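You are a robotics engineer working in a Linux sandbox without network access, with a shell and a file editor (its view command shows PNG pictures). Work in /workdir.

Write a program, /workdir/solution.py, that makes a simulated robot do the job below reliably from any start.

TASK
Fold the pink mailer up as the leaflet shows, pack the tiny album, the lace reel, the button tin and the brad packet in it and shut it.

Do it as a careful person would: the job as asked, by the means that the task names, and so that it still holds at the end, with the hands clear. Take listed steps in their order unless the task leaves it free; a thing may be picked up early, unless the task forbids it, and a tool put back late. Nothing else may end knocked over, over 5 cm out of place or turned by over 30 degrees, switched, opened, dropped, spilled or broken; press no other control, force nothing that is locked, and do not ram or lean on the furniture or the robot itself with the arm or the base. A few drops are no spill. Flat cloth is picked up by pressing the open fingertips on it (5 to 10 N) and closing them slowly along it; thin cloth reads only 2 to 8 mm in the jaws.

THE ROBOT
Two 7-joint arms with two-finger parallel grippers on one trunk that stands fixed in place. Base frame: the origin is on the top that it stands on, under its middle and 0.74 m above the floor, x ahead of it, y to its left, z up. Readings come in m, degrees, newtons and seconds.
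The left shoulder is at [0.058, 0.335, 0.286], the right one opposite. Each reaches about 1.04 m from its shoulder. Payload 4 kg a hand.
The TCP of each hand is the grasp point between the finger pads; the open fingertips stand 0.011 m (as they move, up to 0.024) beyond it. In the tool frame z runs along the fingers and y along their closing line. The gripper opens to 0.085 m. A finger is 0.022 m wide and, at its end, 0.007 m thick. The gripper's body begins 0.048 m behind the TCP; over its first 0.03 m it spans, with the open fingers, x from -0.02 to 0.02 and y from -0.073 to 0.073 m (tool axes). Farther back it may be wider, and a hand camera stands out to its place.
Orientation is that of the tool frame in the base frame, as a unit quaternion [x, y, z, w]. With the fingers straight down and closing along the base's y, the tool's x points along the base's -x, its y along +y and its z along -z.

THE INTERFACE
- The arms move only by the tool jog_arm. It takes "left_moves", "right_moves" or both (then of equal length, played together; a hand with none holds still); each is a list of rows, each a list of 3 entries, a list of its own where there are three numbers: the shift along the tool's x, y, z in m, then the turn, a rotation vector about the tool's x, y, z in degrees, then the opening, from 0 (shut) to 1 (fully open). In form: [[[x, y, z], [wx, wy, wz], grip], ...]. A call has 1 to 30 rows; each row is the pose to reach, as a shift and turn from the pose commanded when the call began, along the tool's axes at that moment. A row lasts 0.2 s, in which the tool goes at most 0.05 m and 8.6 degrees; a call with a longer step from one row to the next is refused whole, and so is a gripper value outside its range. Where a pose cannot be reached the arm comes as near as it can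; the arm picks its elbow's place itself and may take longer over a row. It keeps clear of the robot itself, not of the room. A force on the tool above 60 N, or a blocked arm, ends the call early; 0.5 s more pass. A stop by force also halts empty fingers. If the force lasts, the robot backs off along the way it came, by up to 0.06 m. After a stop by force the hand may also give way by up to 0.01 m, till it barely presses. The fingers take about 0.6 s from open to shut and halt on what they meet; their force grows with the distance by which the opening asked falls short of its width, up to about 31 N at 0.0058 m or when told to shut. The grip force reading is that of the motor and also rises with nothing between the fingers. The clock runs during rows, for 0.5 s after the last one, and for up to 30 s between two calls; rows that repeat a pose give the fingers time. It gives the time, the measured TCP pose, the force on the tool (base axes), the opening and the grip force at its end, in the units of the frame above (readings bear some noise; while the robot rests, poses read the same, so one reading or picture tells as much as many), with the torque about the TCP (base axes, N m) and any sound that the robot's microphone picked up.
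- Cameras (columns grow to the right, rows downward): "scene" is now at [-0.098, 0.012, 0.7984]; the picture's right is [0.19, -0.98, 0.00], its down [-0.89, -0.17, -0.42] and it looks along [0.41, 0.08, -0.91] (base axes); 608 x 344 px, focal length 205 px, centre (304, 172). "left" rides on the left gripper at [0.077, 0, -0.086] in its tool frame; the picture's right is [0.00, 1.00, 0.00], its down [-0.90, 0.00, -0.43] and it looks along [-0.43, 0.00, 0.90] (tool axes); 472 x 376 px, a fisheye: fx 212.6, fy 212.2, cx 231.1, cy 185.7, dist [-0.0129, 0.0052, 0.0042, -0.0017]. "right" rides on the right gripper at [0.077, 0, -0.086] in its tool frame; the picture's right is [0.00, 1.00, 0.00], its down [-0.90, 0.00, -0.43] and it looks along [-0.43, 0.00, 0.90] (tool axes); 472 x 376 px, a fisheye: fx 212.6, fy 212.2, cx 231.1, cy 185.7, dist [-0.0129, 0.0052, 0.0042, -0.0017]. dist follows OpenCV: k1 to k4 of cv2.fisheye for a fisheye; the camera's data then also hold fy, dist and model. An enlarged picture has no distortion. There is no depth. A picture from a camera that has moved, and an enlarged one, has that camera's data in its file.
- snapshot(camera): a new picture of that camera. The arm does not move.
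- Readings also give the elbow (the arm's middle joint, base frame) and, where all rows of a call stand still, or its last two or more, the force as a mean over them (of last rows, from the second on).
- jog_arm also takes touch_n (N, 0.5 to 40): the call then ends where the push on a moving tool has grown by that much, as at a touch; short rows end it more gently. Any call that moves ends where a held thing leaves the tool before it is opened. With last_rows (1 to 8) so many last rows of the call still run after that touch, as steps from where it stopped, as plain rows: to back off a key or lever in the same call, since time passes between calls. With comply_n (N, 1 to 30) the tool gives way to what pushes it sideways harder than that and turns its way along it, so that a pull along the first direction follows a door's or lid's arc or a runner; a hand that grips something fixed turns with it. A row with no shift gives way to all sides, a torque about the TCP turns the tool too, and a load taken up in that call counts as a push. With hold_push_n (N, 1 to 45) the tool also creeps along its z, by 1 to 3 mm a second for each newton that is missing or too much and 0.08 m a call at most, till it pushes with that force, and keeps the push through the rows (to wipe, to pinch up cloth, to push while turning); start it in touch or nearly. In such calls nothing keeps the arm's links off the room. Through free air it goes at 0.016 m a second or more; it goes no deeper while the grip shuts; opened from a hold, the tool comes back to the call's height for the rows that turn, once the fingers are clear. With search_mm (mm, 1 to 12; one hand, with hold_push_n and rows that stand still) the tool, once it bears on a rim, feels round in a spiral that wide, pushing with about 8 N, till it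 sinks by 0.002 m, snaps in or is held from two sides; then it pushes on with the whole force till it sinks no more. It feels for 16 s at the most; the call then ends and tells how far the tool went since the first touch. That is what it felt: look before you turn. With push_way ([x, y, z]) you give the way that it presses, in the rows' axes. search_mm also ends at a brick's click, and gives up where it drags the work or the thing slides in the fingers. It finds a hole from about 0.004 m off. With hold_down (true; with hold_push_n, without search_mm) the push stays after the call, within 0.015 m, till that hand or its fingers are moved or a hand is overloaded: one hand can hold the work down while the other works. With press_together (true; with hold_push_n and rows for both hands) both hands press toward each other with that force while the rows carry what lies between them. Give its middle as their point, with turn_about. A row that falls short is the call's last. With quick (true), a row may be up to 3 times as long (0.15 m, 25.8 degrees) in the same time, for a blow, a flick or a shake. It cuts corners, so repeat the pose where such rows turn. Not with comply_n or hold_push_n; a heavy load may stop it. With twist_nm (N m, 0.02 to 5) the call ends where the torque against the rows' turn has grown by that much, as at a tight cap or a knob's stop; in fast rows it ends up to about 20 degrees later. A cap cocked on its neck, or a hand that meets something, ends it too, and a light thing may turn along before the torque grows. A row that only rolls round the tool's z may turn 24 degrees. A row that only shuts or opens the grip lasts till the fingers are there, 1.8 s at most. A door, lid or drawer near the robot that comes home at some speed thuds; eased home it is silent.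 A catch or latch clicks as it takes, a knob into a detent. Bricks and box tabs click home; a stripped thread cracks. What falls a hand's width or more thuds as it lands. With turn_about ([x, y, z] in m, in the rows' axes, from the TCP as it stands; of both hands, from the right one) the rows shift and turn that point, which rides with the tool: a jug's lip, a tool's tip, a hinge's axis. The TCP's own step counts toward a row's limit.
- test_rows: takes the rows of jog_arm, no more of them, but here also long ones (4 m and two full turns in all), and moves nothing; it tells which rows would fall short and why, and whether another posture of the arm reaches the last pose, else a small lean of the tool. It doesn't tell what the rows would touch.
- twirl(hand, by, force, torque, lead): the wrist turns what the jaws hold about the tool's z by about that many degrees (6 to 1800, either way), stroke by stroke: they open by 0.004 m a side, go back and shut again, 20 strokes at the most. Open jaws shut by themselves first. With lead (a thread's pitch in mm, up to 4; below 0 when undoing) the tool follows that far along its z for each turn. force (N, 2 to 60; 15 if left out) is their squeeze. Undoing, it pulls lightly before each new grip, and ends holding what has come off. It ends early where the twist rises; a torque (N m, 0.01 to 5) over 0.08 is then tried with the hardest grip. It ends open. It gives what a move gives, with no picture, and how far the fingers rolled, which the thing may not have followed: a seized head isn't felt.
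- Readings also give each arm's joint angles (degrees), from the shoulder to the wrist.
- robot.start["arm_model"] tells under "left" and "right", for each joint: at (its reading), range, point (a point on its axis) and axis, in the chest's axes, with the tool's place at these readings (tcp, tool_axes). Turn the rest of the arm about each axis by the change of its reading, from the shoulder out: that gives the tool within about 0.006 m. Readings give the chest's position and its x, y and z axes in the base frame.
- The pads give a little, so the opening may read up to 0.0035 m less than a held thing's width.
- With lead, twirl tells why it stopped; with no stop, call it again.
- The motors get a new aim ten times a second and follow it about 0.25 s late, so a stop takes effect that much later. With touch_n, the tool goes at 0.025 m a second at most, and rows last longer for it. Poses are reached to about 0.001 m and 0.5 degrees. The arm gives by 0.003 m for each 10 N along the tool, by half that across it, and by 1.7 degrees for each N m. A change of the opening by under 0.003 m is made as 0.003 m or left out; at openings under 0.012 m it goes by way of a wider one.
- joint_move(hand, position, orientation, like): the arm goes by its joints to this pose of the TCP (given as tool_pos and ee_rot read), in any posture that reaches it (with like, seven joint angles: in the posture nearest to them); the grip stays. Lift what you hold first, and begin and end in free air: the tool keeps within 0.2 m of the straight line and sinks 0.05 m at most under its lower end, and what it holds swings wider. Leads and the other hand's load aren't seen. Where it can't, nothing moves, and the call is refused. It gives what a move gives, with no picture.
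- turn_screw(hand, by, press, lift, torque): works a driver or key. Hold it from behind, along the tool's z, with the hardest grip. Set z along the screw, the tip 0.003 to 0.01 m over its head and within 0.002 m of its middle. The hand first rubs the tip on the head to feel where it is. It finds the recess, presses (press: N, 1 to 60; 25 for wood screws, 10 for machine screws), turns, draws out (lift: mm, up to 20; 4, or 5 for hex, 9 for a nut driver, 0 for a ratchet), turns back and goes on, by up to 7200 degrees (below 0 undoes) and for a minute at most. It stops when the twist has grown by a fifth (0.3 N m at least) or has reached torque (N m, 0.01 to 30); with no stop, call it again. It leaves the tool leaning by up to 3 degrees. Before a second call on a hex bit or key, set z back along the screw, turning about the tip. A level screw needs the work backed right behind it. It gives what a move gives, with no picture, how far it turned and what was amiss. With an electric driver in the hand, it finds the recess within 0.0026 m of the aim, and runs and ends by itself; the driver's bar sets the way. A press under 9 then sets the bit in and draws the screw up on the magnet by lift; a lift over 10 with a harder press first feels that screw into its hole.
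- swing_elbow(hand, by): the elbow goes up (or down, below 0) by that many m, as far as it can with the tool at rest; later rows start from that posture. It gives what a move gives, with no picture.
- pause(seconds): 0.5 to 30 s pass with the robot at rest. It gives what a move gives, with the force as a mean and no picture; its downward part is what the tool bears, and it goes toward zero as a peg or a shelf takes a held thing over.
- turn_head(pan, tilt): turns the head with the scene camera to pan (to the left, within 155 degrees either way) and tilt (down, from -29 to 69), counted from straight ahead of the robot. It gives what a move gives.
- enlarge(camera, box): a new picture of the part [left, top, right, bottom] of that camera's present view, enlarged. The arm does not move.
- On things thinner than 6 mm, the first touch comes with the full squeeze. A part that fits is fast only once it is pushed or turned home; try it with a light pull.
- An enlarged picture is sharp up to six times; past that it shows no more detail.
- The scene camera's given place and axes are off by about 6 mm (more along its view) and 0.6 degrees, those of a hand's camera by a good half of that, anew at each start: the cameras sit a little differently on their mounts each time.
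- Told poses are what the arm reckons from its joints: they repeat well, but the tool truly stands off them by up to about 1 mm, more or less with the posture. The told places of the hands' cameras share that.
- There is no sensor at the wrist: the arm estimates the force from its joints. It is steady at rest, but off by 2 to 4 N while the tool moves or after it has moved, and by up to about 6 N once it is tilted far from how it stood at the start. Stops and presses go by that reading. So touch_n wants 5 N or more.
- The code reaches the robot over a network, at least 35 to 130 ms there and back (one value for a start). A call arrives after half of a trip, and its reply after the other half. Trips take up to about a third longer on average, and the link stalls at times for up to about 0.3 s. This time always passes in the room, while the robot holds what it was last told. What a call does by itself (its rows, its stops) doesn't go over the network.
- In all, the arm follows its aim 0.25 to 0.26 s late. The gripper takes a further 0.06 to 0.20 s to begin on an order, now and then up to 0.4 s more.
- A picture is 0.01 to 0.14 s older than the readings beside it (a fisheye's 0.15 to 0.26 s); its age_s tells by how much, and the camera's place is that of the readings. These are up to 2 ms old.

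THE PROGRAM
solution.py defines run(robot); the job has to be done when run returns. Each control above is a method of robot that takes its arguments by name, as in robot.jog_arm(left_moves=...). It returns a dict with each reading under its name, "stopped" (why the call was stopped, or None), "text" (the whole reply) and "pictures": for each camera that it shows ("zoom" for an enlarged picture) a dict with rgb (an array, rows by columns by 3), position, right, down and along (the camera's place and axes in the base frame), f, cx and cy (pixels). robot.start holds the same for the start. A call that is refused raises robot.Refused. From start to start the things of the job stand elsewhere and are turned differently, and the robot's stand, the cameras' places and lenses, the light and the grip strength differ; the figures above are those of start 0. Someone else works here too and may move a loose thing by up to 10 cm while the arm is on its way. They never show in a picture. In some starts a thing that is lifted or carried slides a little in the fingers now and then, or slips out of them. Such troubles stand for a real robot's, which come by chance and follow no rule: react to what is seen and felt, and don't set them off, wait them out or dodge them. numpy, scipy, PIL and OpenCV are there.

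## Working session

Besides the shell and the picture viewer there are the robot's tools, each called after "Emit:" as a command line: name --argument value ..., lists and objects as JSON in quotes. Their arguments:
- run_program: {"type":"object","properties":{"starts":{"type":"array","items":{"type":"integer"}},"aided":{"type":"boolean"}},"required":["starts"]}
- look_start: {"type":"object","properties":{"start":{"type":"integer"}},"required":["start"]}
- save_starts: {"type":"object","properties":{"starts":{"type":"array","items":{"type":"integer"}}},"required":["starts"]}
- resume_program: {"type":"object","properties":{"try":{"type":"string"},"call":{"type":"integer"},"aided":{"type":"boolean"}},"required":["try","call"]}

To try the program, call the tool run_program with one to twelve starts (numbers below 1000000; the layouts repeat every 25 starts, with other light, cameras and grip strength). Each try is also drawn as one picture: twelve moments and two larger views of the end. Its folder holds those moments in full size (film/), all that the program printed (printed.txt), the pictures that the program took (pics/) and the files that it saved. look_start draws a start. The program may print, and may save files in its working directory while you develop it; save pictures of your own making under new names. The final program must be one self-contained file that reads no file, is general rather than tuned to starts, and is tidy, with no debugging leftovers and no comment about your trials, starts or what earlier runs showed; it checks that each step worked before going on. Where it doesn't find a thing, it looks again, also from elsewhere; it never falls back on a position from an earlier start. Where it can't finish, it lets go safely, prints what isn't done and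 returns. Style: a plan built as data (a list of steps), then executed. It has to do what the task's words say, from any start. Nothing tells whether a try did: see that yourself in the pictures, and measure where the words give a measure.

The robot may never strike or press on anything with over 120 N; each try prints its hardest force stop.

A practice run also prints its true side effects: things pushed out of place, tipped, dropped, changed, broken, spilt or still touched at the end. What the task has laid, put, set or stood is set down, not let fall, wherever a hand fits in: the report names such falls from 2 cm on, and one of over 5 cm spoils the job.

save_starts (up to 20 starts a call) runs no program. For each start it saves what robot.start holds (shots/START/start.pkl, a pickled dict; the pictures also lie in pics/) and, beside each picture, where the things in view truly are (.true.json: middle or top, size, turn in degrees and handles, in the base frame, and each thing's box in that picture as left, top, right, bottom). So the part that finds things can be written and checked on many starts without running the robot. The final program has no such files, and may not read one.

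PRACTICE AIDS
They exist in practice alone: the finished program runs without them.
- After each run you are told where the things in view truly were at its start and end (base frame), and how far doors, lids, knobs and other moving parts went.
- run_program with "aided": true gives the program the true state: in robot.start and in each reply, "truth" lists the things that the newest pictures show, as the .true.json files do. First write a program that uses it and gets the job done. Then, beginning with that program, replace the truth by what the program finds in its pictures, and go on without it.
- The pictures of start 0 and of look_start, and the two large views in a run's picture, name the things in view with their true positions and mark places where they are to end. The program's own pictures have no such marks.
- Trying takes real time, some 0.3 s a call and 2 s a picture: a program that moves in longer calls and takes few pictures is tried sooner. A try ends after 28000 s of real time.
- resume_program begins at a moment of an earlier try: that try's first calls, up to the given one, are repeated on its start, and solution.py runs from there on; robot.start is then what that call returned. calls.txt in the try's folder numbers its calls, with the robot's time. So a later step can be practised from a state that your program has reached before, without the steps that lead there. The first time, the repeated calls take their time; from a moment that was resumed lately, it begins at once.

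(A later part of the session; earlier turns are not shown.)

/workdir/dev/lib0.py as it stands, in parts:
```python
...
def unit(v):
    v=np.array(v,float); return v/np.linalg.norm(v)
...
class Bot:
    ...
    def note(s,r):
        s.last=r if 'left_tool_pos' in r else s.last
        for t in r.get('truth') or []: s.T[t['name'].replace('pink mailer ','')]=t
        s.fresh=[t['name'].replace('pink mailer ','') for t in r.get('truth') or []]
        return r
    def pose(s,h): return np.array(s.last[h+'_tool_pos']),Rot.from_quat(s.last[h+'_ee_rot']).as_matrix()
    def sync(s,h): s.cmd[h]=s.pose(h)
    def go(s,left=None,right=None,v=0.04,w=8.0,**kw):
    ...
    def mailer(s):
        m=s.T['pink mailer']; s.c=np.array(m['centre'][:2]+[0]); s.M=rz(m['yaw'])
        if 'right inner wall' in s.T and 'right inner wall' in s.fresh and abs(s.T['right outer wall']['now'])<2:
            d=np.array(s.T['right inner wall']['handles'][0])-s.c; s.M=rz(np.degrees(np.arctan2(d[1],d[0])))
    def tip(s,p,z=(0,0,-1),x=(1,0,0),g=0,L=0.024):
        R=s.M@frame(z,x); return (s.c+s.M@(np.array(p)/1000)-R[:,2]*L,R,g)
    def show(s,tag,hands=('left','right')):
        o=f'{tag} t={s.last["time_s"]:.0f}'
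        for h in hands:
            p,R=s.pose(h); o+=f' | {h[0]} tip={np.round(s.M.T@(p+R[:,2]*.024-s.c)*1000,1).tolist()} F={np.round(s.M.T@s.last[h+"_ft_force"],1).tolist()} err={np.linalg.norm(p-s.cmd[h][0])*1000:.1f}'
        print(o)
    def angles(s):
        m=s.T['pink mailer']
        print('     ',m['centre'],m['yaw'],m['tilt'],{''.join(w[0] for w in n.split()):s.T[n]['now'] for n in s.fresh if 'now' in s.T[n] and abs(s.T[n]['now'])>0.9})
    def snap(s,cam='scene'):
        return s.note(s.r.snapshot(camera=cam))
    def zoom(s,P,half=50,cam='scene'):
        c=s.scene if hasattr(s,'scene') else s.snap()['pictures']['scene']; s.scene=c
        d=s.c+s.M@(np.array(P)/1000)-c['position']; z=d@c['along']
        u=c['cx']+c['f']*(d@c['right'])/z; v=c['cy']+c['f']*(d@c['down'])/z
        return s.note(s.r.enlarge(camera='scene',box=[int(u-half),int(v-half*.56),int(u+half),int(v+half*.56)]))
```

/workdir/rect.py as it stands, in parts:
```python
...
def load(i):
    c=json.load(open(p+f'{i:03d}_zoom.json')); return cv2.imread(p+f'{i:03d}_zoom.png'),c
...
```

View /workdir/runs/006_start13/film.png

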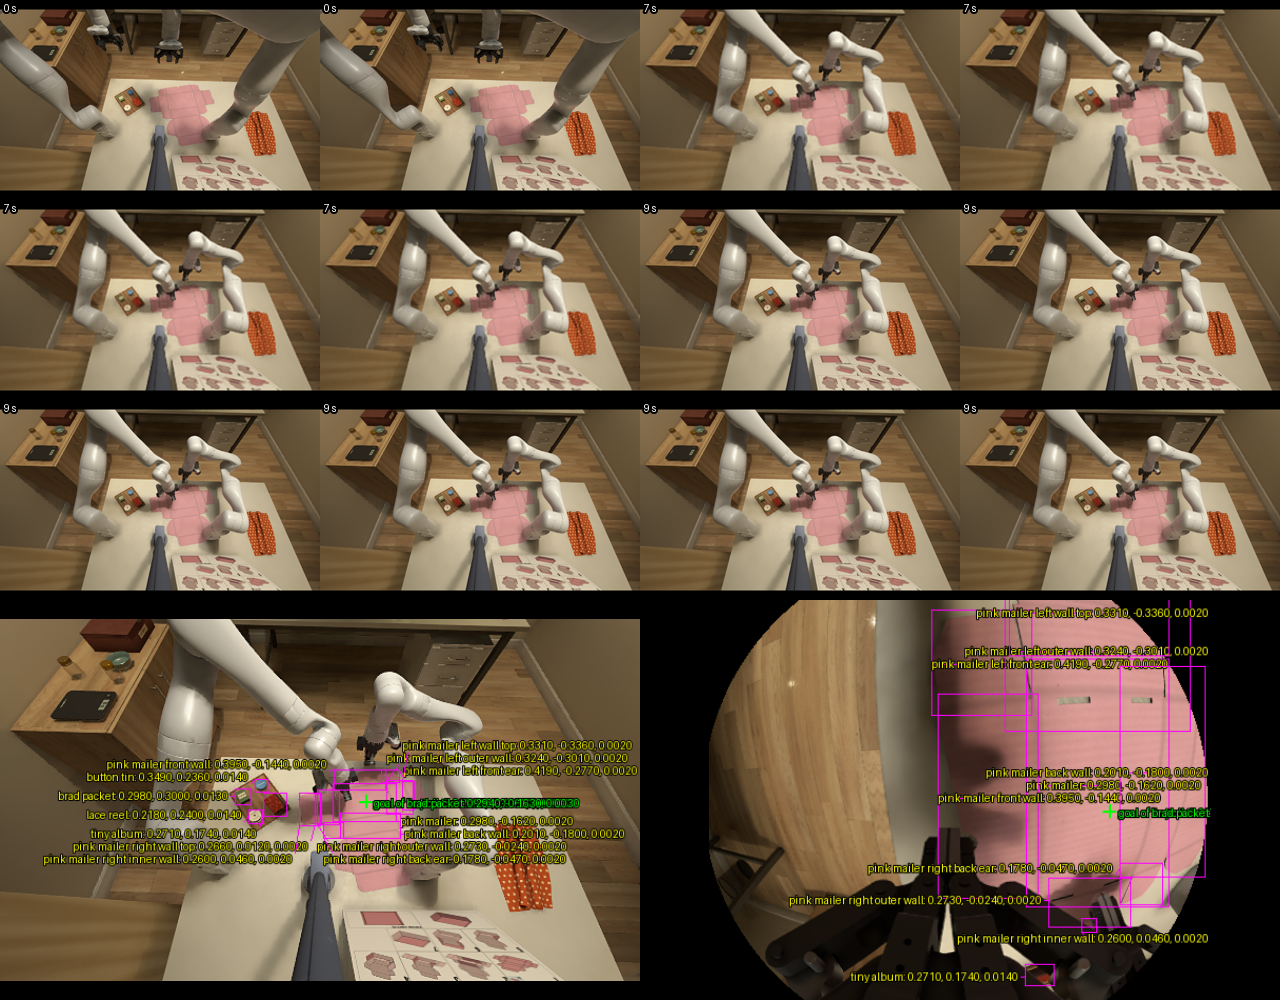

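```bash
cd /workdir; head -c 2500 runs/006_start13/printed.txt; ls runs/006_start13/pics runs/006_start13; cat runs/006_start13/calls.txt; python3 -c "
import pickle
for s in range(25):
    d=pickle.load(open(f'shots/{s}/start.pkl','rb'))
    print(s,d['left_joint angles'],d['right_joint angles'],d['arm_model']['left']['point'][0],d['arm_model']['right']['point'][0],d['chest position'][2])
"
```

```text
time_s: 3.8
left_tool_pos: [0.304, -0.0928, 0.1842]
left_ee_rot: [0.59, 0.793, -0.1, 0.119]
left_ft_force: [0.2, -0.6, 1.5]
left_torque: [0.44, 0.08, 0.11]
left_width: 0.0
left_gripper_force: 19.6
left_joint angles: [12.6, 39.8, -68.5, 106.2, 49.6, 47.4, 151.9]
left_elbow: [0.3199, 0.2811, 0.613]
right_tool_pos: [0.4384, -0.1707, 0.1431]
right_ee_rot: [0.711, -0.703, 0.001, -0.003]
right_ft_force: [1.4, -0.4, -0.2]
right_torque: [-0.09, 0.13, -0.09]
right_width: 0.0
right_gripper_force: 22.2
right_joint angles: [-13.9, 88.6, -119.5, 106.5, 79.8, 117.5, 175.3]
right_elbow: [0.4649, -0.446, 0.301]
right hand out of reach, approached as far as the arm can: row 12 (row 12: joint 6, 7 at its end (1 is at the shoulder); short by 0.005 m and 2.0 degrees)
left joints allow a turn about the tool's z of: [40.0, -360.0]
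right joints allow a turn about the tool's z of: [360.0, 0.0]
chest position: [-0.0001, 0.0001, 0.2857]
chest axes: [[1.0, 0.0, 0.0], [0.0, 1.0, 0.0], [0.0, 0.0, 1.0]]
head pan, tilt: [1.2, 63.7] [] ['stopped', 'text', 'time_s', 'left_tool_pos', 'left_ee_rot', 'left_ft_force', 'left_torque', 'left_width', 'left_gripper_force', 'left_joint angles', 'left_elbow', 'right_tool_pos', 'right_ee_rot', 'right_ft_force', 'right_torque', 'right_width', 'right_gripper_force', 'right_joint angles', 'right_elbow', 'right hand out of reach, approached as far as the arm can', "left joints allow a turn about the tool's z of", "right joints allow a turn about the tool's z of", 'chest position', 'chest axes', 'head pan, tilt', 'truth', 'pictures'] 3.4132845401763916
above t=4 | l tip=[59.6, -18.9, 161.4] F=[-0.6, -0.1, 1.5] err=36.3 | r tip=[-34.1, -136.6, 119.1] F=[-0.6, -1.3, -0.2] err=25.1
low t=5 | l tip=[61.2, -16.9, 64.5] F=[-0.5, -0.2, 2.3] err=56.7 | r tip=[-35.0, -137.1, 70.1] F=[0.1, -1.5, -0.5] err=52.9
hold t=7 | l tip=[62.0, -16.2, 40.7] F=[-0.7, 0.5, 2.4] err=56.2 | r tip=[-35.0, -137.2, 70.5] F=[0.1, -1.5, -0.5] err=53.3
time_s: 6.6
left_tool_pos: [0.301, -0.0909, 0.0635]
left_ee_rot: [0.589, 0.793, -0.101, 0.119]
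left_ft_force: [-0.4, -0.8, 2.4]
left_torque: [0.36, 0.03, 0.26]
left_width: 0.0
left_gripper_force: 20.2
left_joint angles: [23.1, 46.8, -50.1, 114.5, 69.4, 30.0, 134.5]
left_elbow: [0.3419, 0.2178, 0.5772]
right_tool_pos: [0.4392, -0.1714, 0.0945]
right_ee_rot: [0.708, -0.706, 0.001, -0.001]
right_ft_force: [1.5, 0.4, -0.5]
right_torque: [-0.02, 0.26, 0.02]
right_width: 0.0
right_gripper_force: 21.8
right_joint angles: [-14.1, 95.1, -117.2, 1runs/006_start13:
calls.txt
film
film.png
pics
printed.txt
solution.py

runs/006_start13/pics:
000_left.json
000_left.png
000_right.json
000_right.png
000_scene.json
000_scene.png
006_left.json
006_left.png
007_right.json
007_right.png
008_scene.json
008_scene.png
009_zoom.json
009_zoom.png
1 3.8 s jog_arm
2 5.0 s jog_arm
3 6.6 s jog_arm
4 8.4 s jog_arm
5 8.4 s snapshot
6 8.5 s snapshot
7 8.6 s snapshot
8 8.7 s enlarge
0 [-27.1, 20.6, -42.2, 99.5, 15.0, 65.7, 160.5] [10.9, 24.5, -30.3, 84.3, 12.5, 74.5, 137.8] [0.06, 0.33, -0.1283] [0.06, -0.33, -0.1283] 0.2859
1 [120.8, -41.0, 80.5, 88.6, 40.7, 97.2, 142.9] [46.1, 24.1, -2.6, 83.1, 1.1, 72.8, 131.1] [0.06, 0.33, -0.1283] [0.06, -0.33, -0.1283] 0.2857
2 [-48.0, 38.3, -89.6, 92.5, 38.4, 87.8, 136.6] [14.3, 24.4, -27.2, 80.6, 11.0, 77.7, 138.3] [0.06, 0.33, -0.1283] [0.06, -0.33, -0.1283] 0.286
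3 [-5.6, 20.2, -42.6, 90.0, 14.0, 75.3, 141.2] [-21.8, 33.2, -62.0, 82.6, 29.2, 81.5, 139.4] [0.06, 0.33, -0.1283] [0.06, -0.33, -0.1283] 0.2858
4 [1.1, 17.7, -31.0, 92.4, 9.4, 72.6, 146.2] [0.9, 22.0, -37.1, 90.1, 13.6, 72.5, 139.9] [0.06, 0.33, -0.1283] [0.06, -0.33, -0.1283] 0.2858
5 [114.5, -48.2, 71.2, 106.0, 44.9, 92.7, 131.1] [45.8, 22.8, -0.7, 86.7, 0.3, 70.4, 133.3] [0.06, 0.33, -0.1283] [0.06, -0.33, -0.1283] 0.2858
6 [-2.5, 23.2, 41.9, 76.8, -15.3, 85.8, -137.0] [46.4, 21.7, -1.3, 75.4, 0.4, 82.8, 132.3] [0.06, 0.33, -0.1283] [0.06, -0.33, -0.1283] 0.2859
7 [15.0, 34.6, -25.1, 61.1, 14.0, 87.1, 143.2] [115.4, -30.0, 71.5, 101.3, 28.4, 89.2, 132.9] [0.06, 0.33, -0.1283] [0.06, -0.33, -0.1283] 0.2856
8 [-31.4, 25.2, -60.3, 85.3, 21.9, 82.1, 150.5] [2.2, 22.2, -39.0, 82.2, 14.0, 80.4, 138.5] [0.06, 0.33, -0.1283] [0.06, -0.33, -0.1283] 0.2855
9 [-25.1, 26.7, -57.9, 81.0, 22.5, 84.6, 147.9] [-23.3, 31.8, -63.5, 80.1, 28.2, 85.0, 141.0] [0.06, 0.33, -0.1283] [0.06, -0.33, -0.1283] 0.2857
10 [-8.1, 16.3, -38.4, 95.7, 10.5, 71.7, 147.5] [-33.1, 22.4, -69.9, 99.6, 21.9, 73.6, 138.3] [0.06, 0.33, -0.1283] [0.06, -0.33, -0.1283] 0.2857
11 [-0.7, 17.9, 33.1, 92.5, -10.1, 72.6, -144.4] [49.8, 24.9, -0.5, 71.4, 0.3, 83.7, 129.7] [0.06, 0.33, -0.1283] [0.06, -0.33, -0.1283] 0.2858
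12 [-21.2, 12.5, -48.6, 92.4, 9.4, 79.4, 151.6] [-18.0, 31.4, -55.5, 82.2, 25.7, 79.7, 142.0] [0.06, 0.33, -0.1283] [0.06, -0.33, -0.1283] 0.2858
13 [-39.8, 26.4, -69.7, 86.9, 24.8, 83.9, 149.4] [40.9, 17.0, -3.1, 82.2, 1.0, 80.8, 135.8] [0.06, 0.33, -0.1283] [0.06, -0.33, -0.1283] 0.2857
14 [-2.9, 18.1, 35.3, 88.5, -10.6, 76.9, -140.7] [48.4, 23.0, 0.9, 79.7, -0.4, 77.3, 132.6] [0.06, 0.33, -0.1283] [0.06, -0.33, -0.1283] 0.2858
15 [31.6, 41.8, 66.9, 76.8, -37.9, 85.1, -147.6] [22.2, 28.3, -20.0, 83.1, 10.0, 70.3, 136.7] [0.06, 0.33, -0.1283] [0.06, -0.33, -0.1283] 0.286
16 [-30.5, 39.6, -65.8, 82.7, 36.1, 80.7, 144.2] [-5.3, 19.9, -40.2, 94.3, 13.6, 70.7, 142.2] [0.06, 0.33, -0.1283] [0.06, -0.33, -0.1283] 0.2857
17 [9.3, 23.9, -31.0, 85.7, 12.6, 73.8, 138.4] [-18.6, 30.9, -52.1, 87.7, 25.0, 73.6, 143.3] [0.06, 0.33, -0.1283] [0.06, -0.33, -0.1283] 0.2858
18 [27.6, 39.4, -13.1, 49.9, 8.2, 91.3, 142.4] [-31.9, 28.2, -47.2, 91.3, 21.7, 70.0, 160.7] [0.06, 0.33, -0.1283] [0.06, -0.33, -0.1283] 0.286
19 [-0.4, 12.7, -26.3, 94.1, 5.7, 74.6, 153.1] [1.4, 23.4, -37.0, 92.3, 14.9, 69.2, 138.5] [0.06, 0.33, -0.1283] [0.06, -0.33, -0.1283] 0.2858
20 [-23.6, 36.1, -68.8, 81.4, 33.5, 84.8, 135.8] [-19.2, 31.3, -55.4, 84.4, 26.0, 77.8, 142.2] [0.06, 0.33, -0.1283] [0.06, -0.33, -0.1283] 0.2858
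21 [-4.5, 13.1, -31.2, 94.1, 7.0, 74.8, 152.1] [-15.4, 32.1, -49.8, 87.7, 25.3, 71.9, 142.0] [0.06, 0.33, -0.1283] [0.06, -0.33, -0.1283] 0.2858
22 [-45.8, 33.8, -99.2, 94.6, 33.5, 91.2, 125.7] [12.6, 25.6, -29.1, 84.8, 12.7, 72.9, 136.9] [0.06, 0.33, -0.1283] [0.06, -0.33, -0.1283] 0.2859
23 [13.0, 35.2, -24.9, 70.9, 14.5, 76.9, 142.8] [128.6, -44.0, 80.7, 95.9, 43.3, 92.2, 130.7] [0.06, 0.33, -0.1283] [0.06, -0.33, -0.1283] 0.2858
24 [1.0, 12.3, 23.2, 89.8, -4.9, 78.9, -157.3] [45.8, 20.7, -0.4, 79.9, 0.2, 79.3, 133.7] [0.06, 0.33, -0.1283] [0.06, -0.33, -0.1283] 0.2857
```

```bash
cd /workdir; cat > tops.py <<'E'
import pickle,numpy as np,cv2
X,Y=np.meshgrid(np.arange(.85,-.35,-.003),np.arange(.65,-.65,-.003),indexing='ij')
P=np.dstack([X,Y,0*X]);ims=[]
for s in range(25):
    c=pickle.load(open(f'shots/{s}/start.pkl','rb'))['pictures']['scene']
    d=P-c['position'];z=d@c['along']
    u=c['cx']+c['f']*(d@c['right'])/z;v=c['cy']+c['f']*(d@c['down'])/z
    im=cv2.remap(c['rgb'][:,:,::-1].copy(),u.astype('f'),v.astype('f'),cv2.INTER_LINEAR)
    px=lambda x,y:(int((.65-y)/.003),int((.85-x)/.003))
    for p in((0,0),(.06,.33),(.06,-.33)):cv2.circle(im,px(*p),15,(255,0,0),2)
    cv2.line(im,px(.5,.65),px(.5,-.65),(0,255,0),1)
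    cv2.putText(im,str(s),(5,25),0,0.9,(0,255,255),2);ims.append(im)
cv2.imwrite('pics/tops.png',cv2.resize(np.vstack([np.hstack(ims[i*5:i*5+5]) for i in range(5)]),None,fx=.9,fy=.9,interpolation=cv2.INTER_AREA))
E
python3 tops.py
```

```text
(no output)
```

View /workdir/pics/tops.png

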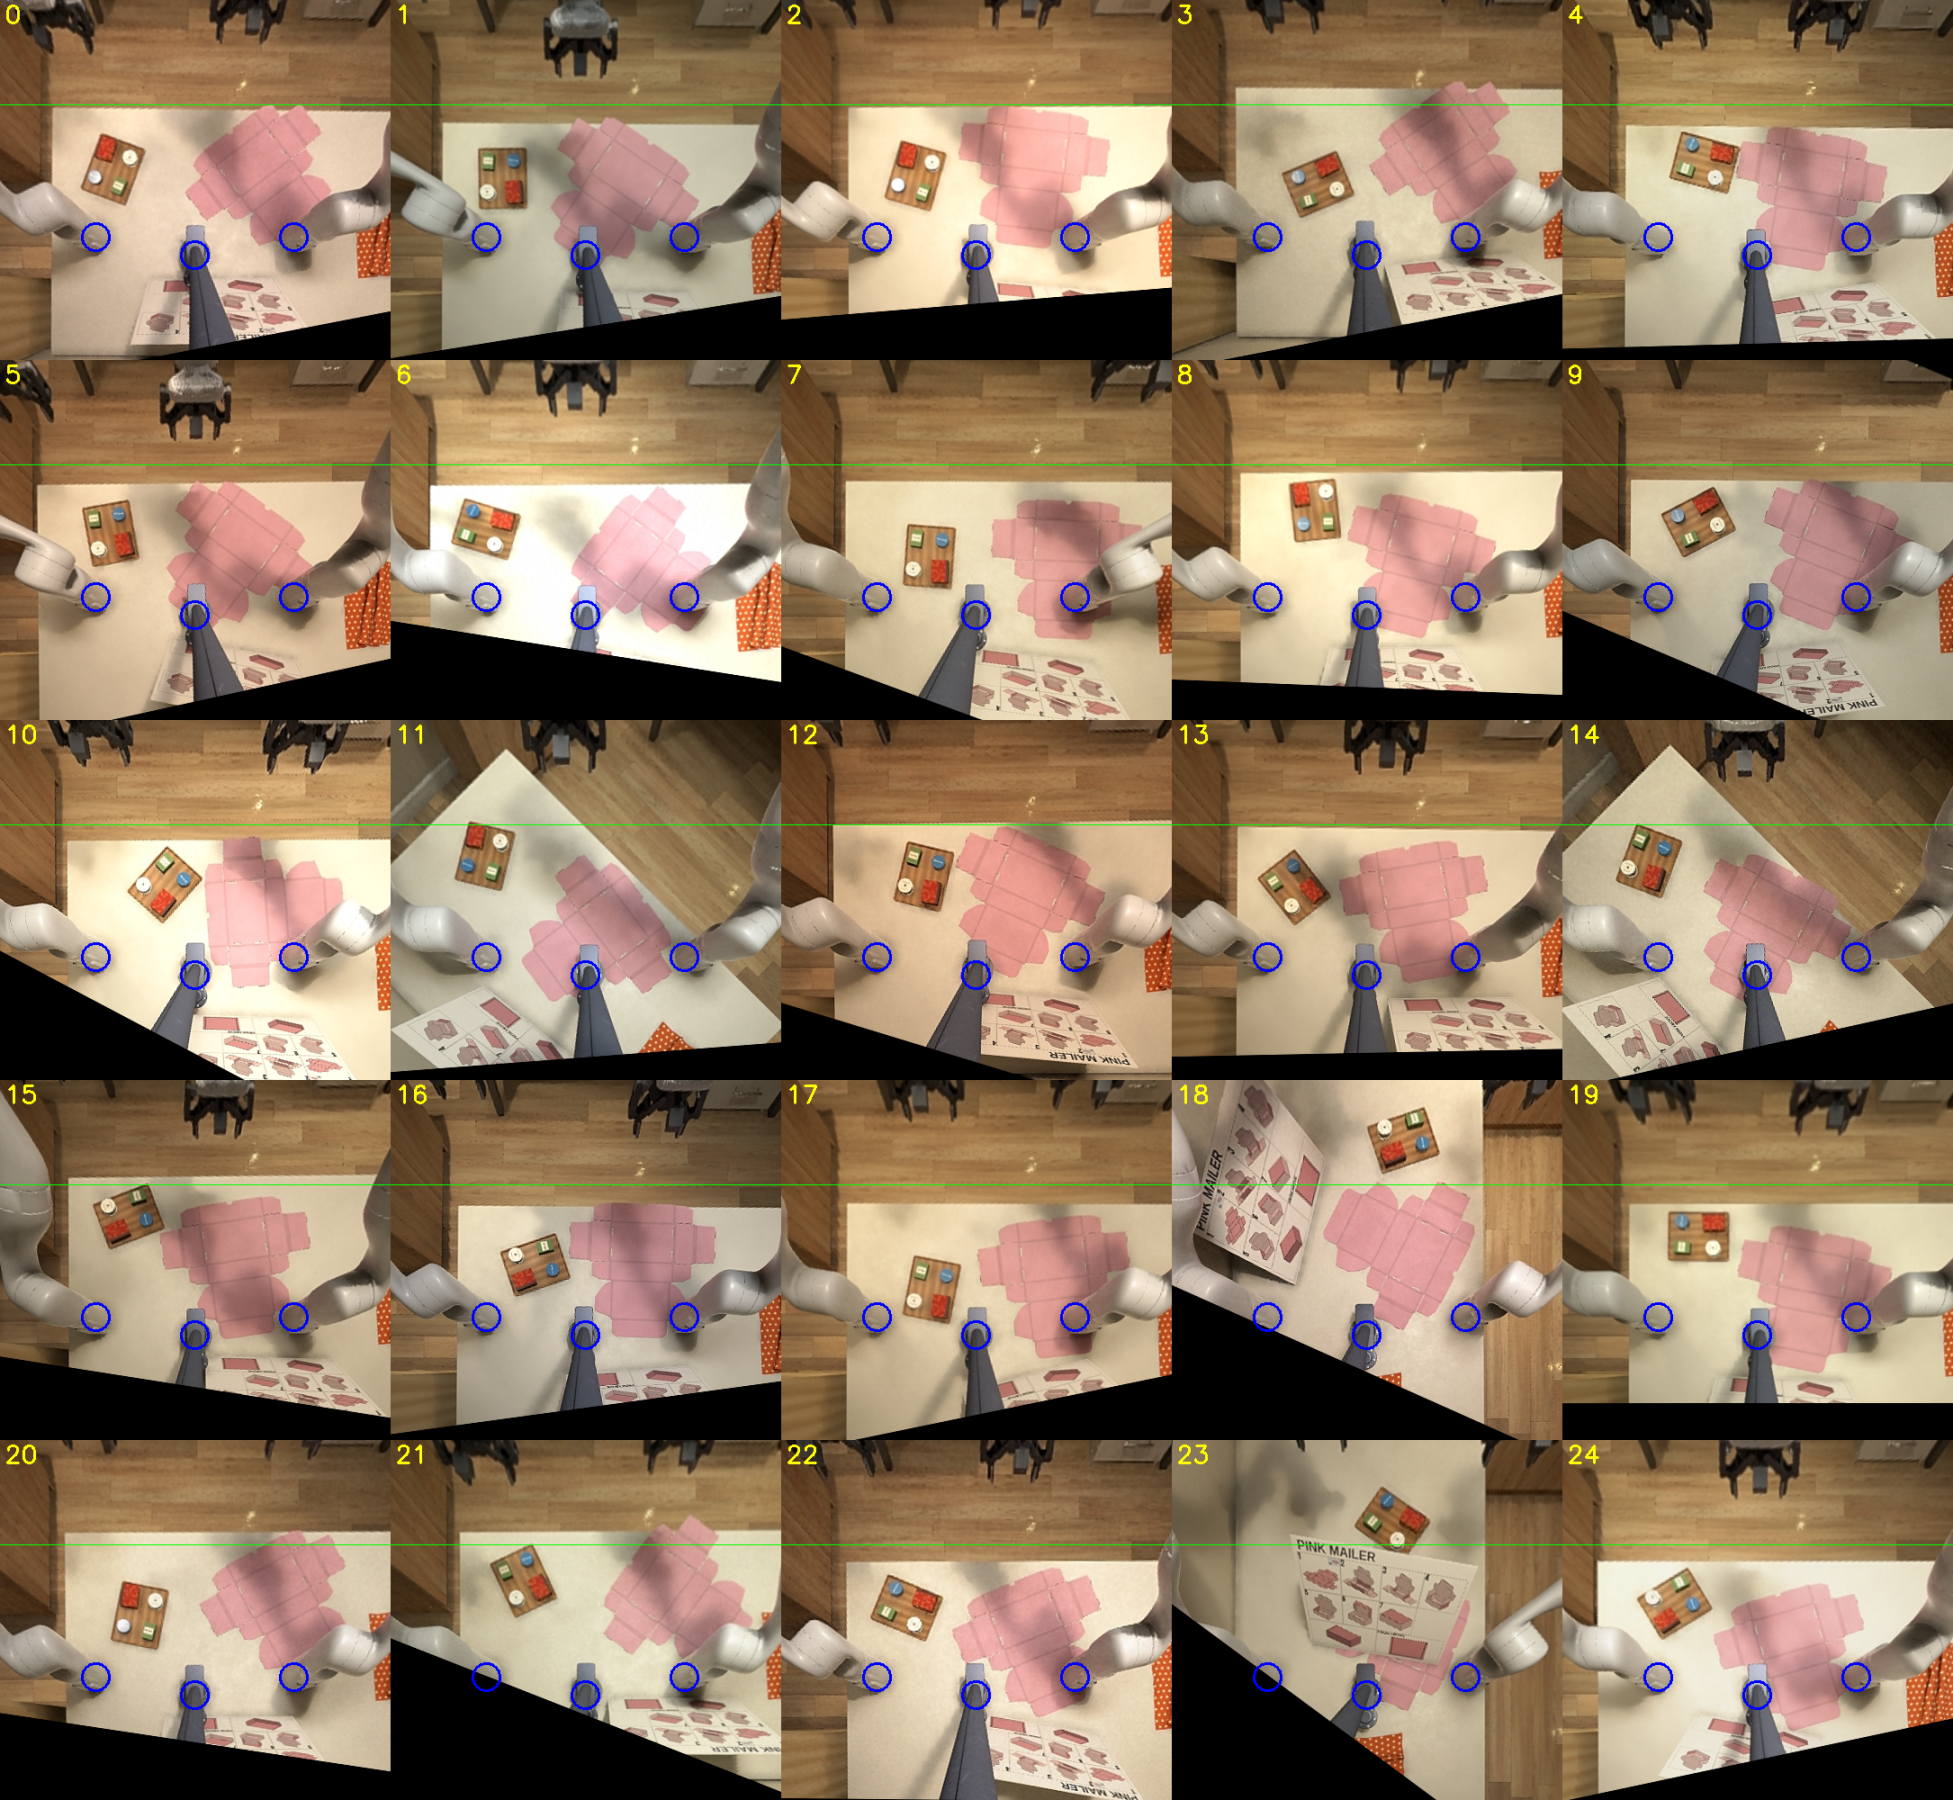

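```bash
cd /workdir; cat > dev/kin.py <<'E'
class Chain:
    def __init__(s,m,chest):
        s.at=np.radians(m['at']); s.lo,s.hi=np.radians(m['range']).T
        s.pt=np.array(m['point'])+chest; s.ax=np.array([unit(a) for a in m['axis']])
        s.tcp=np.array(m['tcp'])+chest
        u,_,v=np.linalg.svd(np.array(m['tool_axes']).T); s.R0=u@v
        s.K=[np.array([[0,-a[2],a[1]],[a[2],0,-a[0]],[-a[1],a[0],0]]) for a in s.ax]
        s.K2=[k@k for k in s.K]
    def fk(s,q):
        R=np.eye(3);t=np.zeros(3);P=np.empty((7,3));A=np.empty((7,3));d=q-s.at
        for i in range(7):
            P[i]=R@s.pt[i]+t;A[i]=R@s.ax[i]
            R=R@(np.eye(3)+np.sin(d[i])*s.K[i]+(1-np.cos(d[i]))*s.K2[i]); t=P[i]-R@s.pt[i]
        return R@s.tcp+t,R@s.R0,P,A
    def ik(s,p,R,q,iters=60,pull=0.3):
        q=q.copy(); wt=np.array([.3,.6,.6,.3,.5,1.,.4]); mid=np.radians([0,30,0,90,0,60,0])
        for it in range(iters):
            t,Q,P,A=s.fk(q)
            e=np.r_[p-t,Rot.from_matrix(R@Q.T).as_rotvec()*.3]
            J=np.vstack([np.cross(A,t-P).T,A.T*.3]); Ji=J.T@np.linalg.inv(J@J.T+1e-4*np.eye(6))
            dq=Ji@e
            if it<iters-8: dq+=(np.eye(7)-Ji@J)@(pull*wt*(mid-q))
            q=np.clip(q+dq/max(1,np.abs(dq).max()/.4),s.lo+.03,s.hi-.03)
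        t,Q,P,A=s.fk(q)
        return q,np.linalg.norm(np.r_[p-t,Rot.from_matrix(R@Q.T).as_rotvec()*.3]),float(wt@(q-mid)**2)
    def best(s,p,R):
        az=np.arctan2(p[1]-s.pt[0][1],p[0]-s.pt[0][0])*s.ax[0][2]
        c=[s.ik(p,R,np.array([az,.5,0,1.6,0,1.,j])) for j in(-2,0,2)]
        return min(c,key=lambda r:r[2]+1e3*r[1])
def fly(b,h,pose):
    if not hasattr(b,'ch'): b.ch={k:Chain(AM[k],np.array([0,0,.2858])) for k in AM}
    q,e,c=b.ch[h].best(pose[0],pose[1])
    r=b.note(b.r.joint_move(hand=h,position=pose[0].tolist(),orientation=Rot.from_matrix(pose[1]).as_quat().tolist(),like=np.degrees(q).tolist()))
    b.sync(h); print('fly',h,np.round(np.degrees(q)).tolist(),round(e,4),r[h+'_joint angles'],r['stopped'])
E
python3 - <<'E'
import pickle
d=pickle.load(open('/workdir/shots/13/start.pkl','rb'))
open('/workdir/dev/kin.py','a').write('AM='+repr(d['arm_model'])+'\n')
E
cat > dev/e1.py <<'E'
def run(robot):
    b=Bot(robot); b.mailer()
    t=time.time()
    zl=(-0.35,0,-1)
    fly(b,'right',b.tip((-50,-145,150),x=(-1,0,0)))
    fly(b,'left',b.tip((30,0,150),z=zl,x=(1,0,0)))
    b.show('above')
    r=b.go(left=[b.tip((30,0,20),z=zl,x=(1,0,0))],right=[b.tip((-50,-145,20),x=(-1,0,0))])
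    b.show('low')
    r=b.go(left=[b.tip((30,0,-3),z=zl,x=(1,0,0))],touch_n=10); b.show('hold'); print(r['text'][:300])
    r=b.go(right=[b.tip((-50,-145,-5),x=(-1,0,0))],touch_n=5); b.show('table')
    print(time.time()-t)
    b.snap('left');b.snap('right');b.zoom((0,-60,0));b.angles()
    b.note(robot.enlarge(camera='left',box=[60,200,260,370]))
    b.note(robot.enlarge(camera='right',box=[160,200,320,330]))
    print(time.time()-t)
E
cat dev/lib0.py dev/kin.py dev/e1.py > solution.py
cat > sheet.py <<'E'
import sys,glob,cv2,numpy as np,os
run=sorted(glob.glob('runs/*'))[-1] if sys.argv[1]=='-' else glob.glob('runs/'+sys.argv[1]+'*')[0]
pat=sys.argv[2] if len(sys.argv)>2 else '*'
fs=[f for p in pat.split(',') for f in glob.glob(f'{run}/pics/{p}.png') if not os.path.basename(f).startswith('000')]
fs=sorted(set(fs))
if len(sys.argv)>3: fs=eval('fs['+sys.argv[3]+']')
cols=int(sys.argv[4]) if len(sys.argv)>4 else 3
sc=float(sys.argv[5]) if len(sys.argv)>5 else 1
ims=[cv2.imread(f) for f in fs]
H=max(i.shape[0] for i in ims);W=max(i.shape[1] for i in ims)
o=np.zeros((H*((len(ims)+cols-1)//cols),W*min(cols,len(ims)),3),'u1')
for k,(i,f) in enumerate(zip(ims,fs)):
    cv2.putText(i,os.path.basename(f)[:-4],(3,15),0,.5,(0,255,255),1)
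    o[k//cols*H:k//cols*H+i.shape[0],k%cols*W:k%cols*W+i.shape[1]]=i
cv2.imwrite('pics/s.png',cv2.resize(o,None,fx=sc,fy=sc,interpolation=cv2.INTER_AREA));print(run,len(fs))
E
```

```text
(no output)
```

Emit:
run_program --starts '[13]' --aided true

```text
start 13: the program ran to its end; ended at 33 s after 11 calls; force stops 0; side effects: swap box is still touched; picture: runs/007_start13/film.png
truly, at the start (base frame, m): pink mailer middle [0.298, -0.162, 0.002], turned 100.0 degrees; tiny album middle [0.271, 0.174, 0.014], turned 132.0 degrees; pink mailer inside top [0.294, -0.163, 0.003], turned 100.0 degrees; lace reel middle [0.218, 0.24, 0.014], turned 129.0 degrees; button tin middle [0.349, 0.236, 0.014], turned 121.0 degrees; brad packet middle [0.298, 0.3, 0.013], turned 125.0 degrees; pink mailer right front ear middle [0.37, -0.012, 0.002], turned to -0.0 degrees (shut 90.0, open 0.0); pink mailer right outer wall middle [0.273, -0.024, 0.002], turned to 0.0 degrees (shut 90.0, open 0.0); pink mailer front wall middle [0.395, -0.144, 0.002], turned to 0.0 degrees (shut 90.0, open 0.0); pink mailer right wall top middle [0.266, 0.012, 0.002], turned to 0.0 degrees (shut 90.0, open 0.0); pink mailer right inner wall middle [0.26, 0.046, 0.002], turned to 0.0 degrees (shut 90.0, open 0.0); wooden goods platter middle [0.285, 0.236, 0.005], turned 129.0 degrees; pink mailer right back ear middle [0.178, -0.047, 0.002], turned to 0.0 degrees (shut 90.0, open 0.0); pink mailer back wall middle [0.201, -0.18, 0.002], turned to -0.0 degrees (shut 90.0, open 0.0); pink mailer left front ear middle [0.419, -0.277, 0.002], turned to -0.0 degrees (shut 90.0, open 0.0); pink mailer left outer wall middle [0.324, -0.301, 0.002], turned to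 0.0 degrees (shut 90.0, open 0.0)
truly, at the end (base frame, m): pink mailer middle [0.298, -0.162, 0.002], turned 100.0 degrees; tiny album middle [0.271, 0.174, 0.014], turned 132.0 degrees; pink mailer inside top [0.294, -0.163, 0.003], turned 100.0 degrees; lace reel middle [0.218, 0.24, 0.014], turned 129.0 degrees; button tin middle [0.349, 0.236, 0.014], turned 121.0 degrees; brad packet middle [0.298, 0.3, 0.013], turned 125.0 degrees; pink mailer front wall middle [0.395, -0.144, 0.002], turned to 0.0 degrees (shut 90.0, open 0.0); pink mailer left front ear middle [0.419, -0.277, 0.002], turned to -0.0 degrees (shut 90.0, open 0.0); pink mailer right outer wall middle [0.273, -0.024, 0.002], turned to 0.0 degrees (shut 90.0, open 0.0); pink mailer back wall middle [0.201, -0.18, 0.002], turned to 0.0 degrees (shut 90.0, open 0.0); pink mailer right back ear middle [0.178, -0.047, 0.002], turned to 0.0 degrees (shut 90.0, open 0.0); pink mailer right front ear middle [0.37, -0.012, 0.002], turned to 0.0 degrees (shut 90.0, open 0.0); pink mailer right wall top middle [0.266, 0.012, 0.002], turned to -0.0 degrees (shut 90.0, open 0.0); pink mailer left outer wall middle [0.324, -0.301, 0.002], turned to 0.0 degrees (shut 90.0, open 0.0); pink mailer right inner wall middle [0.26, 0.046, 0.002], turned to -0.0 degrees (shut 90.0, open 0.0); pink mailer left wall top middle [0.331, -0.336, 0.002], turned to -0.0 degrees (shut 90.0, open 0.0)
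truly, parts that move: pink mailer right front ear turns from 90 (shut) to 0 (open) degrees: -0 at the start, -0 to -0 on the way, 0 at the end; pink mailer right outer wall turns from 90 (shut) to 0 (open) degrees: 0 at the start, 0 to 0 on the way, 0 at the end; pink mailer front wall turns from 90 (shut) to 0 (open) degrees: 0 at the start, 0 to 0 on the way, 0 at the end; pink mailer right wall top turns from 90 (shut) to 0 (open) degrees: 0 at the start, 0 to 0 on the way, -0 at the end; pink mailer right inner wall turns from 90 (shut) to 0 (open) degrees: 0 at the start, 0 to 0 on the way, -0 at the end; pink mailer right back ear turns from 90 (shut) to 0 (open) degrees: 0 at the start, 0 to 0 on the way, 0 at the end; pink mailer back wall turns from 90 (shut) to 0 (open) degrees: -0 at the start, -0 to -0 on the way, 0 at the end; pink mailer left front ear turns from 90 (shut) to 0 (open) degrees: -0 at the start, -0 to -0 on the way, -0 at the end
fly right [32.0, 23.0, 16.0, 104.0, -8.0, 53.0, -92.0] 0.0 [32.7, 23.2, 17.0, 104.6, -8.4, 53.3, -91.6] None
fly left [75.0, 25.0, 22.0, 107.0, -30.0, 35.0, -134.0] 0.0 [74.3, 25.1, 21.1, 106.6, -28.8, 35.1, -135.1] None
above t=27 | l tip=[30.0, -0.5, 149.7] F=[-1.4, 1.0, 0.9] err=0.0 | r tip=[-49.6, -144.9, 150.5] F=[0.5, -1.2, -0.6] err=0.1
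low t=29 | l tip=[29.9, 0.6, 20.7] F=[-2.5, 0.5, 2.2] err=0.9 | r tip=[-51.2, -145.0, 19.1] F=[0.1, -0.8, 0.8] err=1.4
  stopped: stopped in row 1 (left hand): the force on the tool changed by as much as was asked; the commanded pose now lies on the row's line, as far along as the tool got
hold t=30 | l tip=[29.8, 1.1, 6.7] F=[-0.7, 0.1, 2.9] err=0.0 | r tip=[-51.2, -144.9, 19.6] F=[0.5, -1.1, 1.1] err=1.1
time_s: 30.2
left_tool_pos: [0.29, -0.125, 0.0293]
left_ee_rot: [0.628, 0.76, -0.109, 0.13]
left_ft_force: [0.0, -0.7, 2.9]
left_torque: [0.56, -0.11, 0.18]
left_width: 0.0
left_gripper_force: 16.9
left_joint angles: [59.7, 40.8, 1.0, 113.5, -44.9, 10.4, -116.7]
left_elbow: [0.203, 0.095, 0.6041]
ri
  stopped: stopped in row 1 (right hand): the force on the tool changed by as much as was asked; the commanded pose now lies on the row's line, as far along as the tool got
table t=32 | l tip=[29.7, 0.8, 6.8] F=[-1.2, -0.1, 1.8] err=0.3 | r tip=[-51.9, -144.4, 0.3] F=[-0.9, 0.1, 0.2] err=0.0
25.01604652404785
      [0.298, -0.162, 0.002] 100.0 0 {}
29.896894931793213
```

```bash
cd /workdir; python3 sheet.py -
```

```text
runs/007_start13 6
```

View /workdir/pics/s.png

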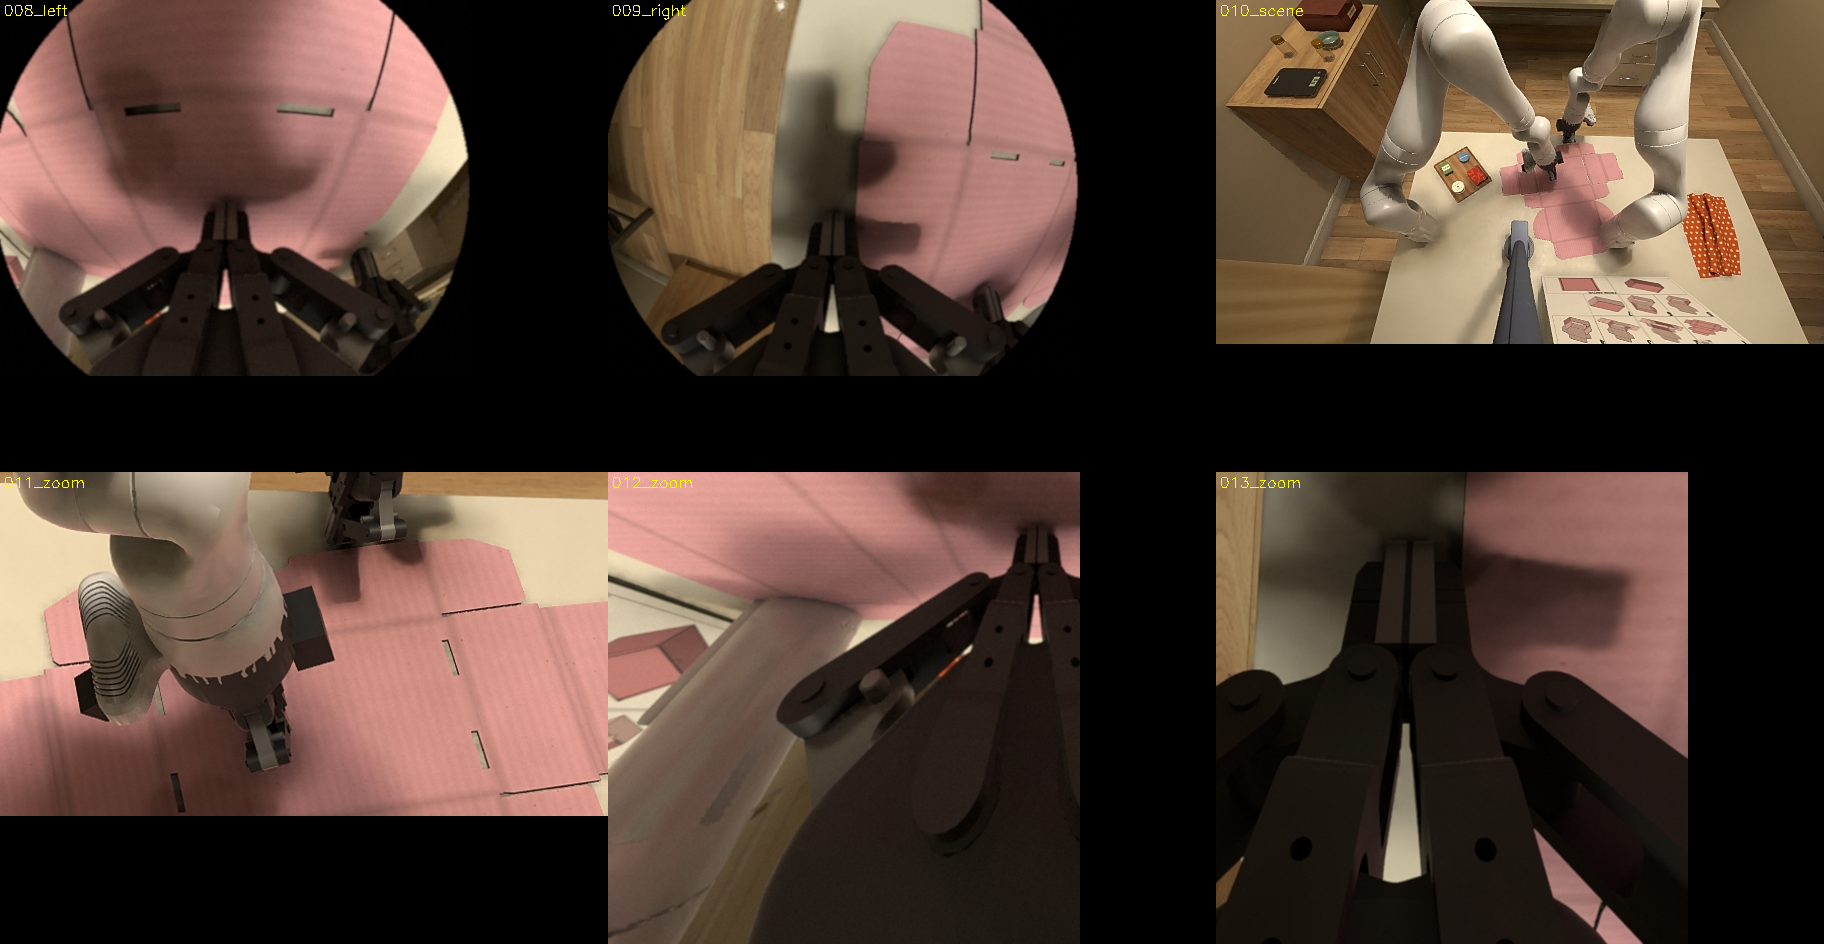

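```bash
cd /workdir; cat > dev/e1.py <<'E'
def run(robot):
    b=Bot(robot); b.snap(); b.mailer(); b.grip={'left':0,'right':0}
    zl=(-0.35,0,-1); X=(-1,0,0)
    b.go(left=[b.tip((30,0,2),z=zl,x=(1,0,0))],right=[b.tip((-50,-143,1.2),x=X)]); b.show('hold')
    b.go(left=[b.tip((30,0,2),z=zl,x=(1,0,0))]*3);b.show('hold')
    for y,z in ((-140,1.2),(-138.5,1.2),(-137.5,1.2),(-136.5,1.2),(-136.5,4),(-136.5,8),(-135.5,14),(-133,22),(-128,28),(-118,28),(-105,28),(-90,30),(-80,35)):
        b.go(right=[b.tip((-50,y,z),x=X)]*3,v=0.005); b.show((y,z))
        if z>3: b.snap('right'); b.angles()
    b.go(right=[b.tip((-50,-150,35),x=X)]*3,v=0.02); b.show('back')
    b.snap('right'); b.angles()
    b.note(robot.pause(seconds=10))
    b.snap('right'); b.angles()
E
cat dev/lib0.py dev/kin.py dev/e1.py > solution.py; cat runs/007*/calls.txt
```

```text
1 12.2 s joint_move
2 27.2 s joint_move
3 28.6 s jog_arm
4 30.2 s jog_arm
5 32.0 s jog_arm
6 32.1 s snapshot
7 32.2 s snapshot
8 32.3 s snapshot
9 32.5 s enlarge
10 32.5 s enlarge
11 32.6 s enlarge
```

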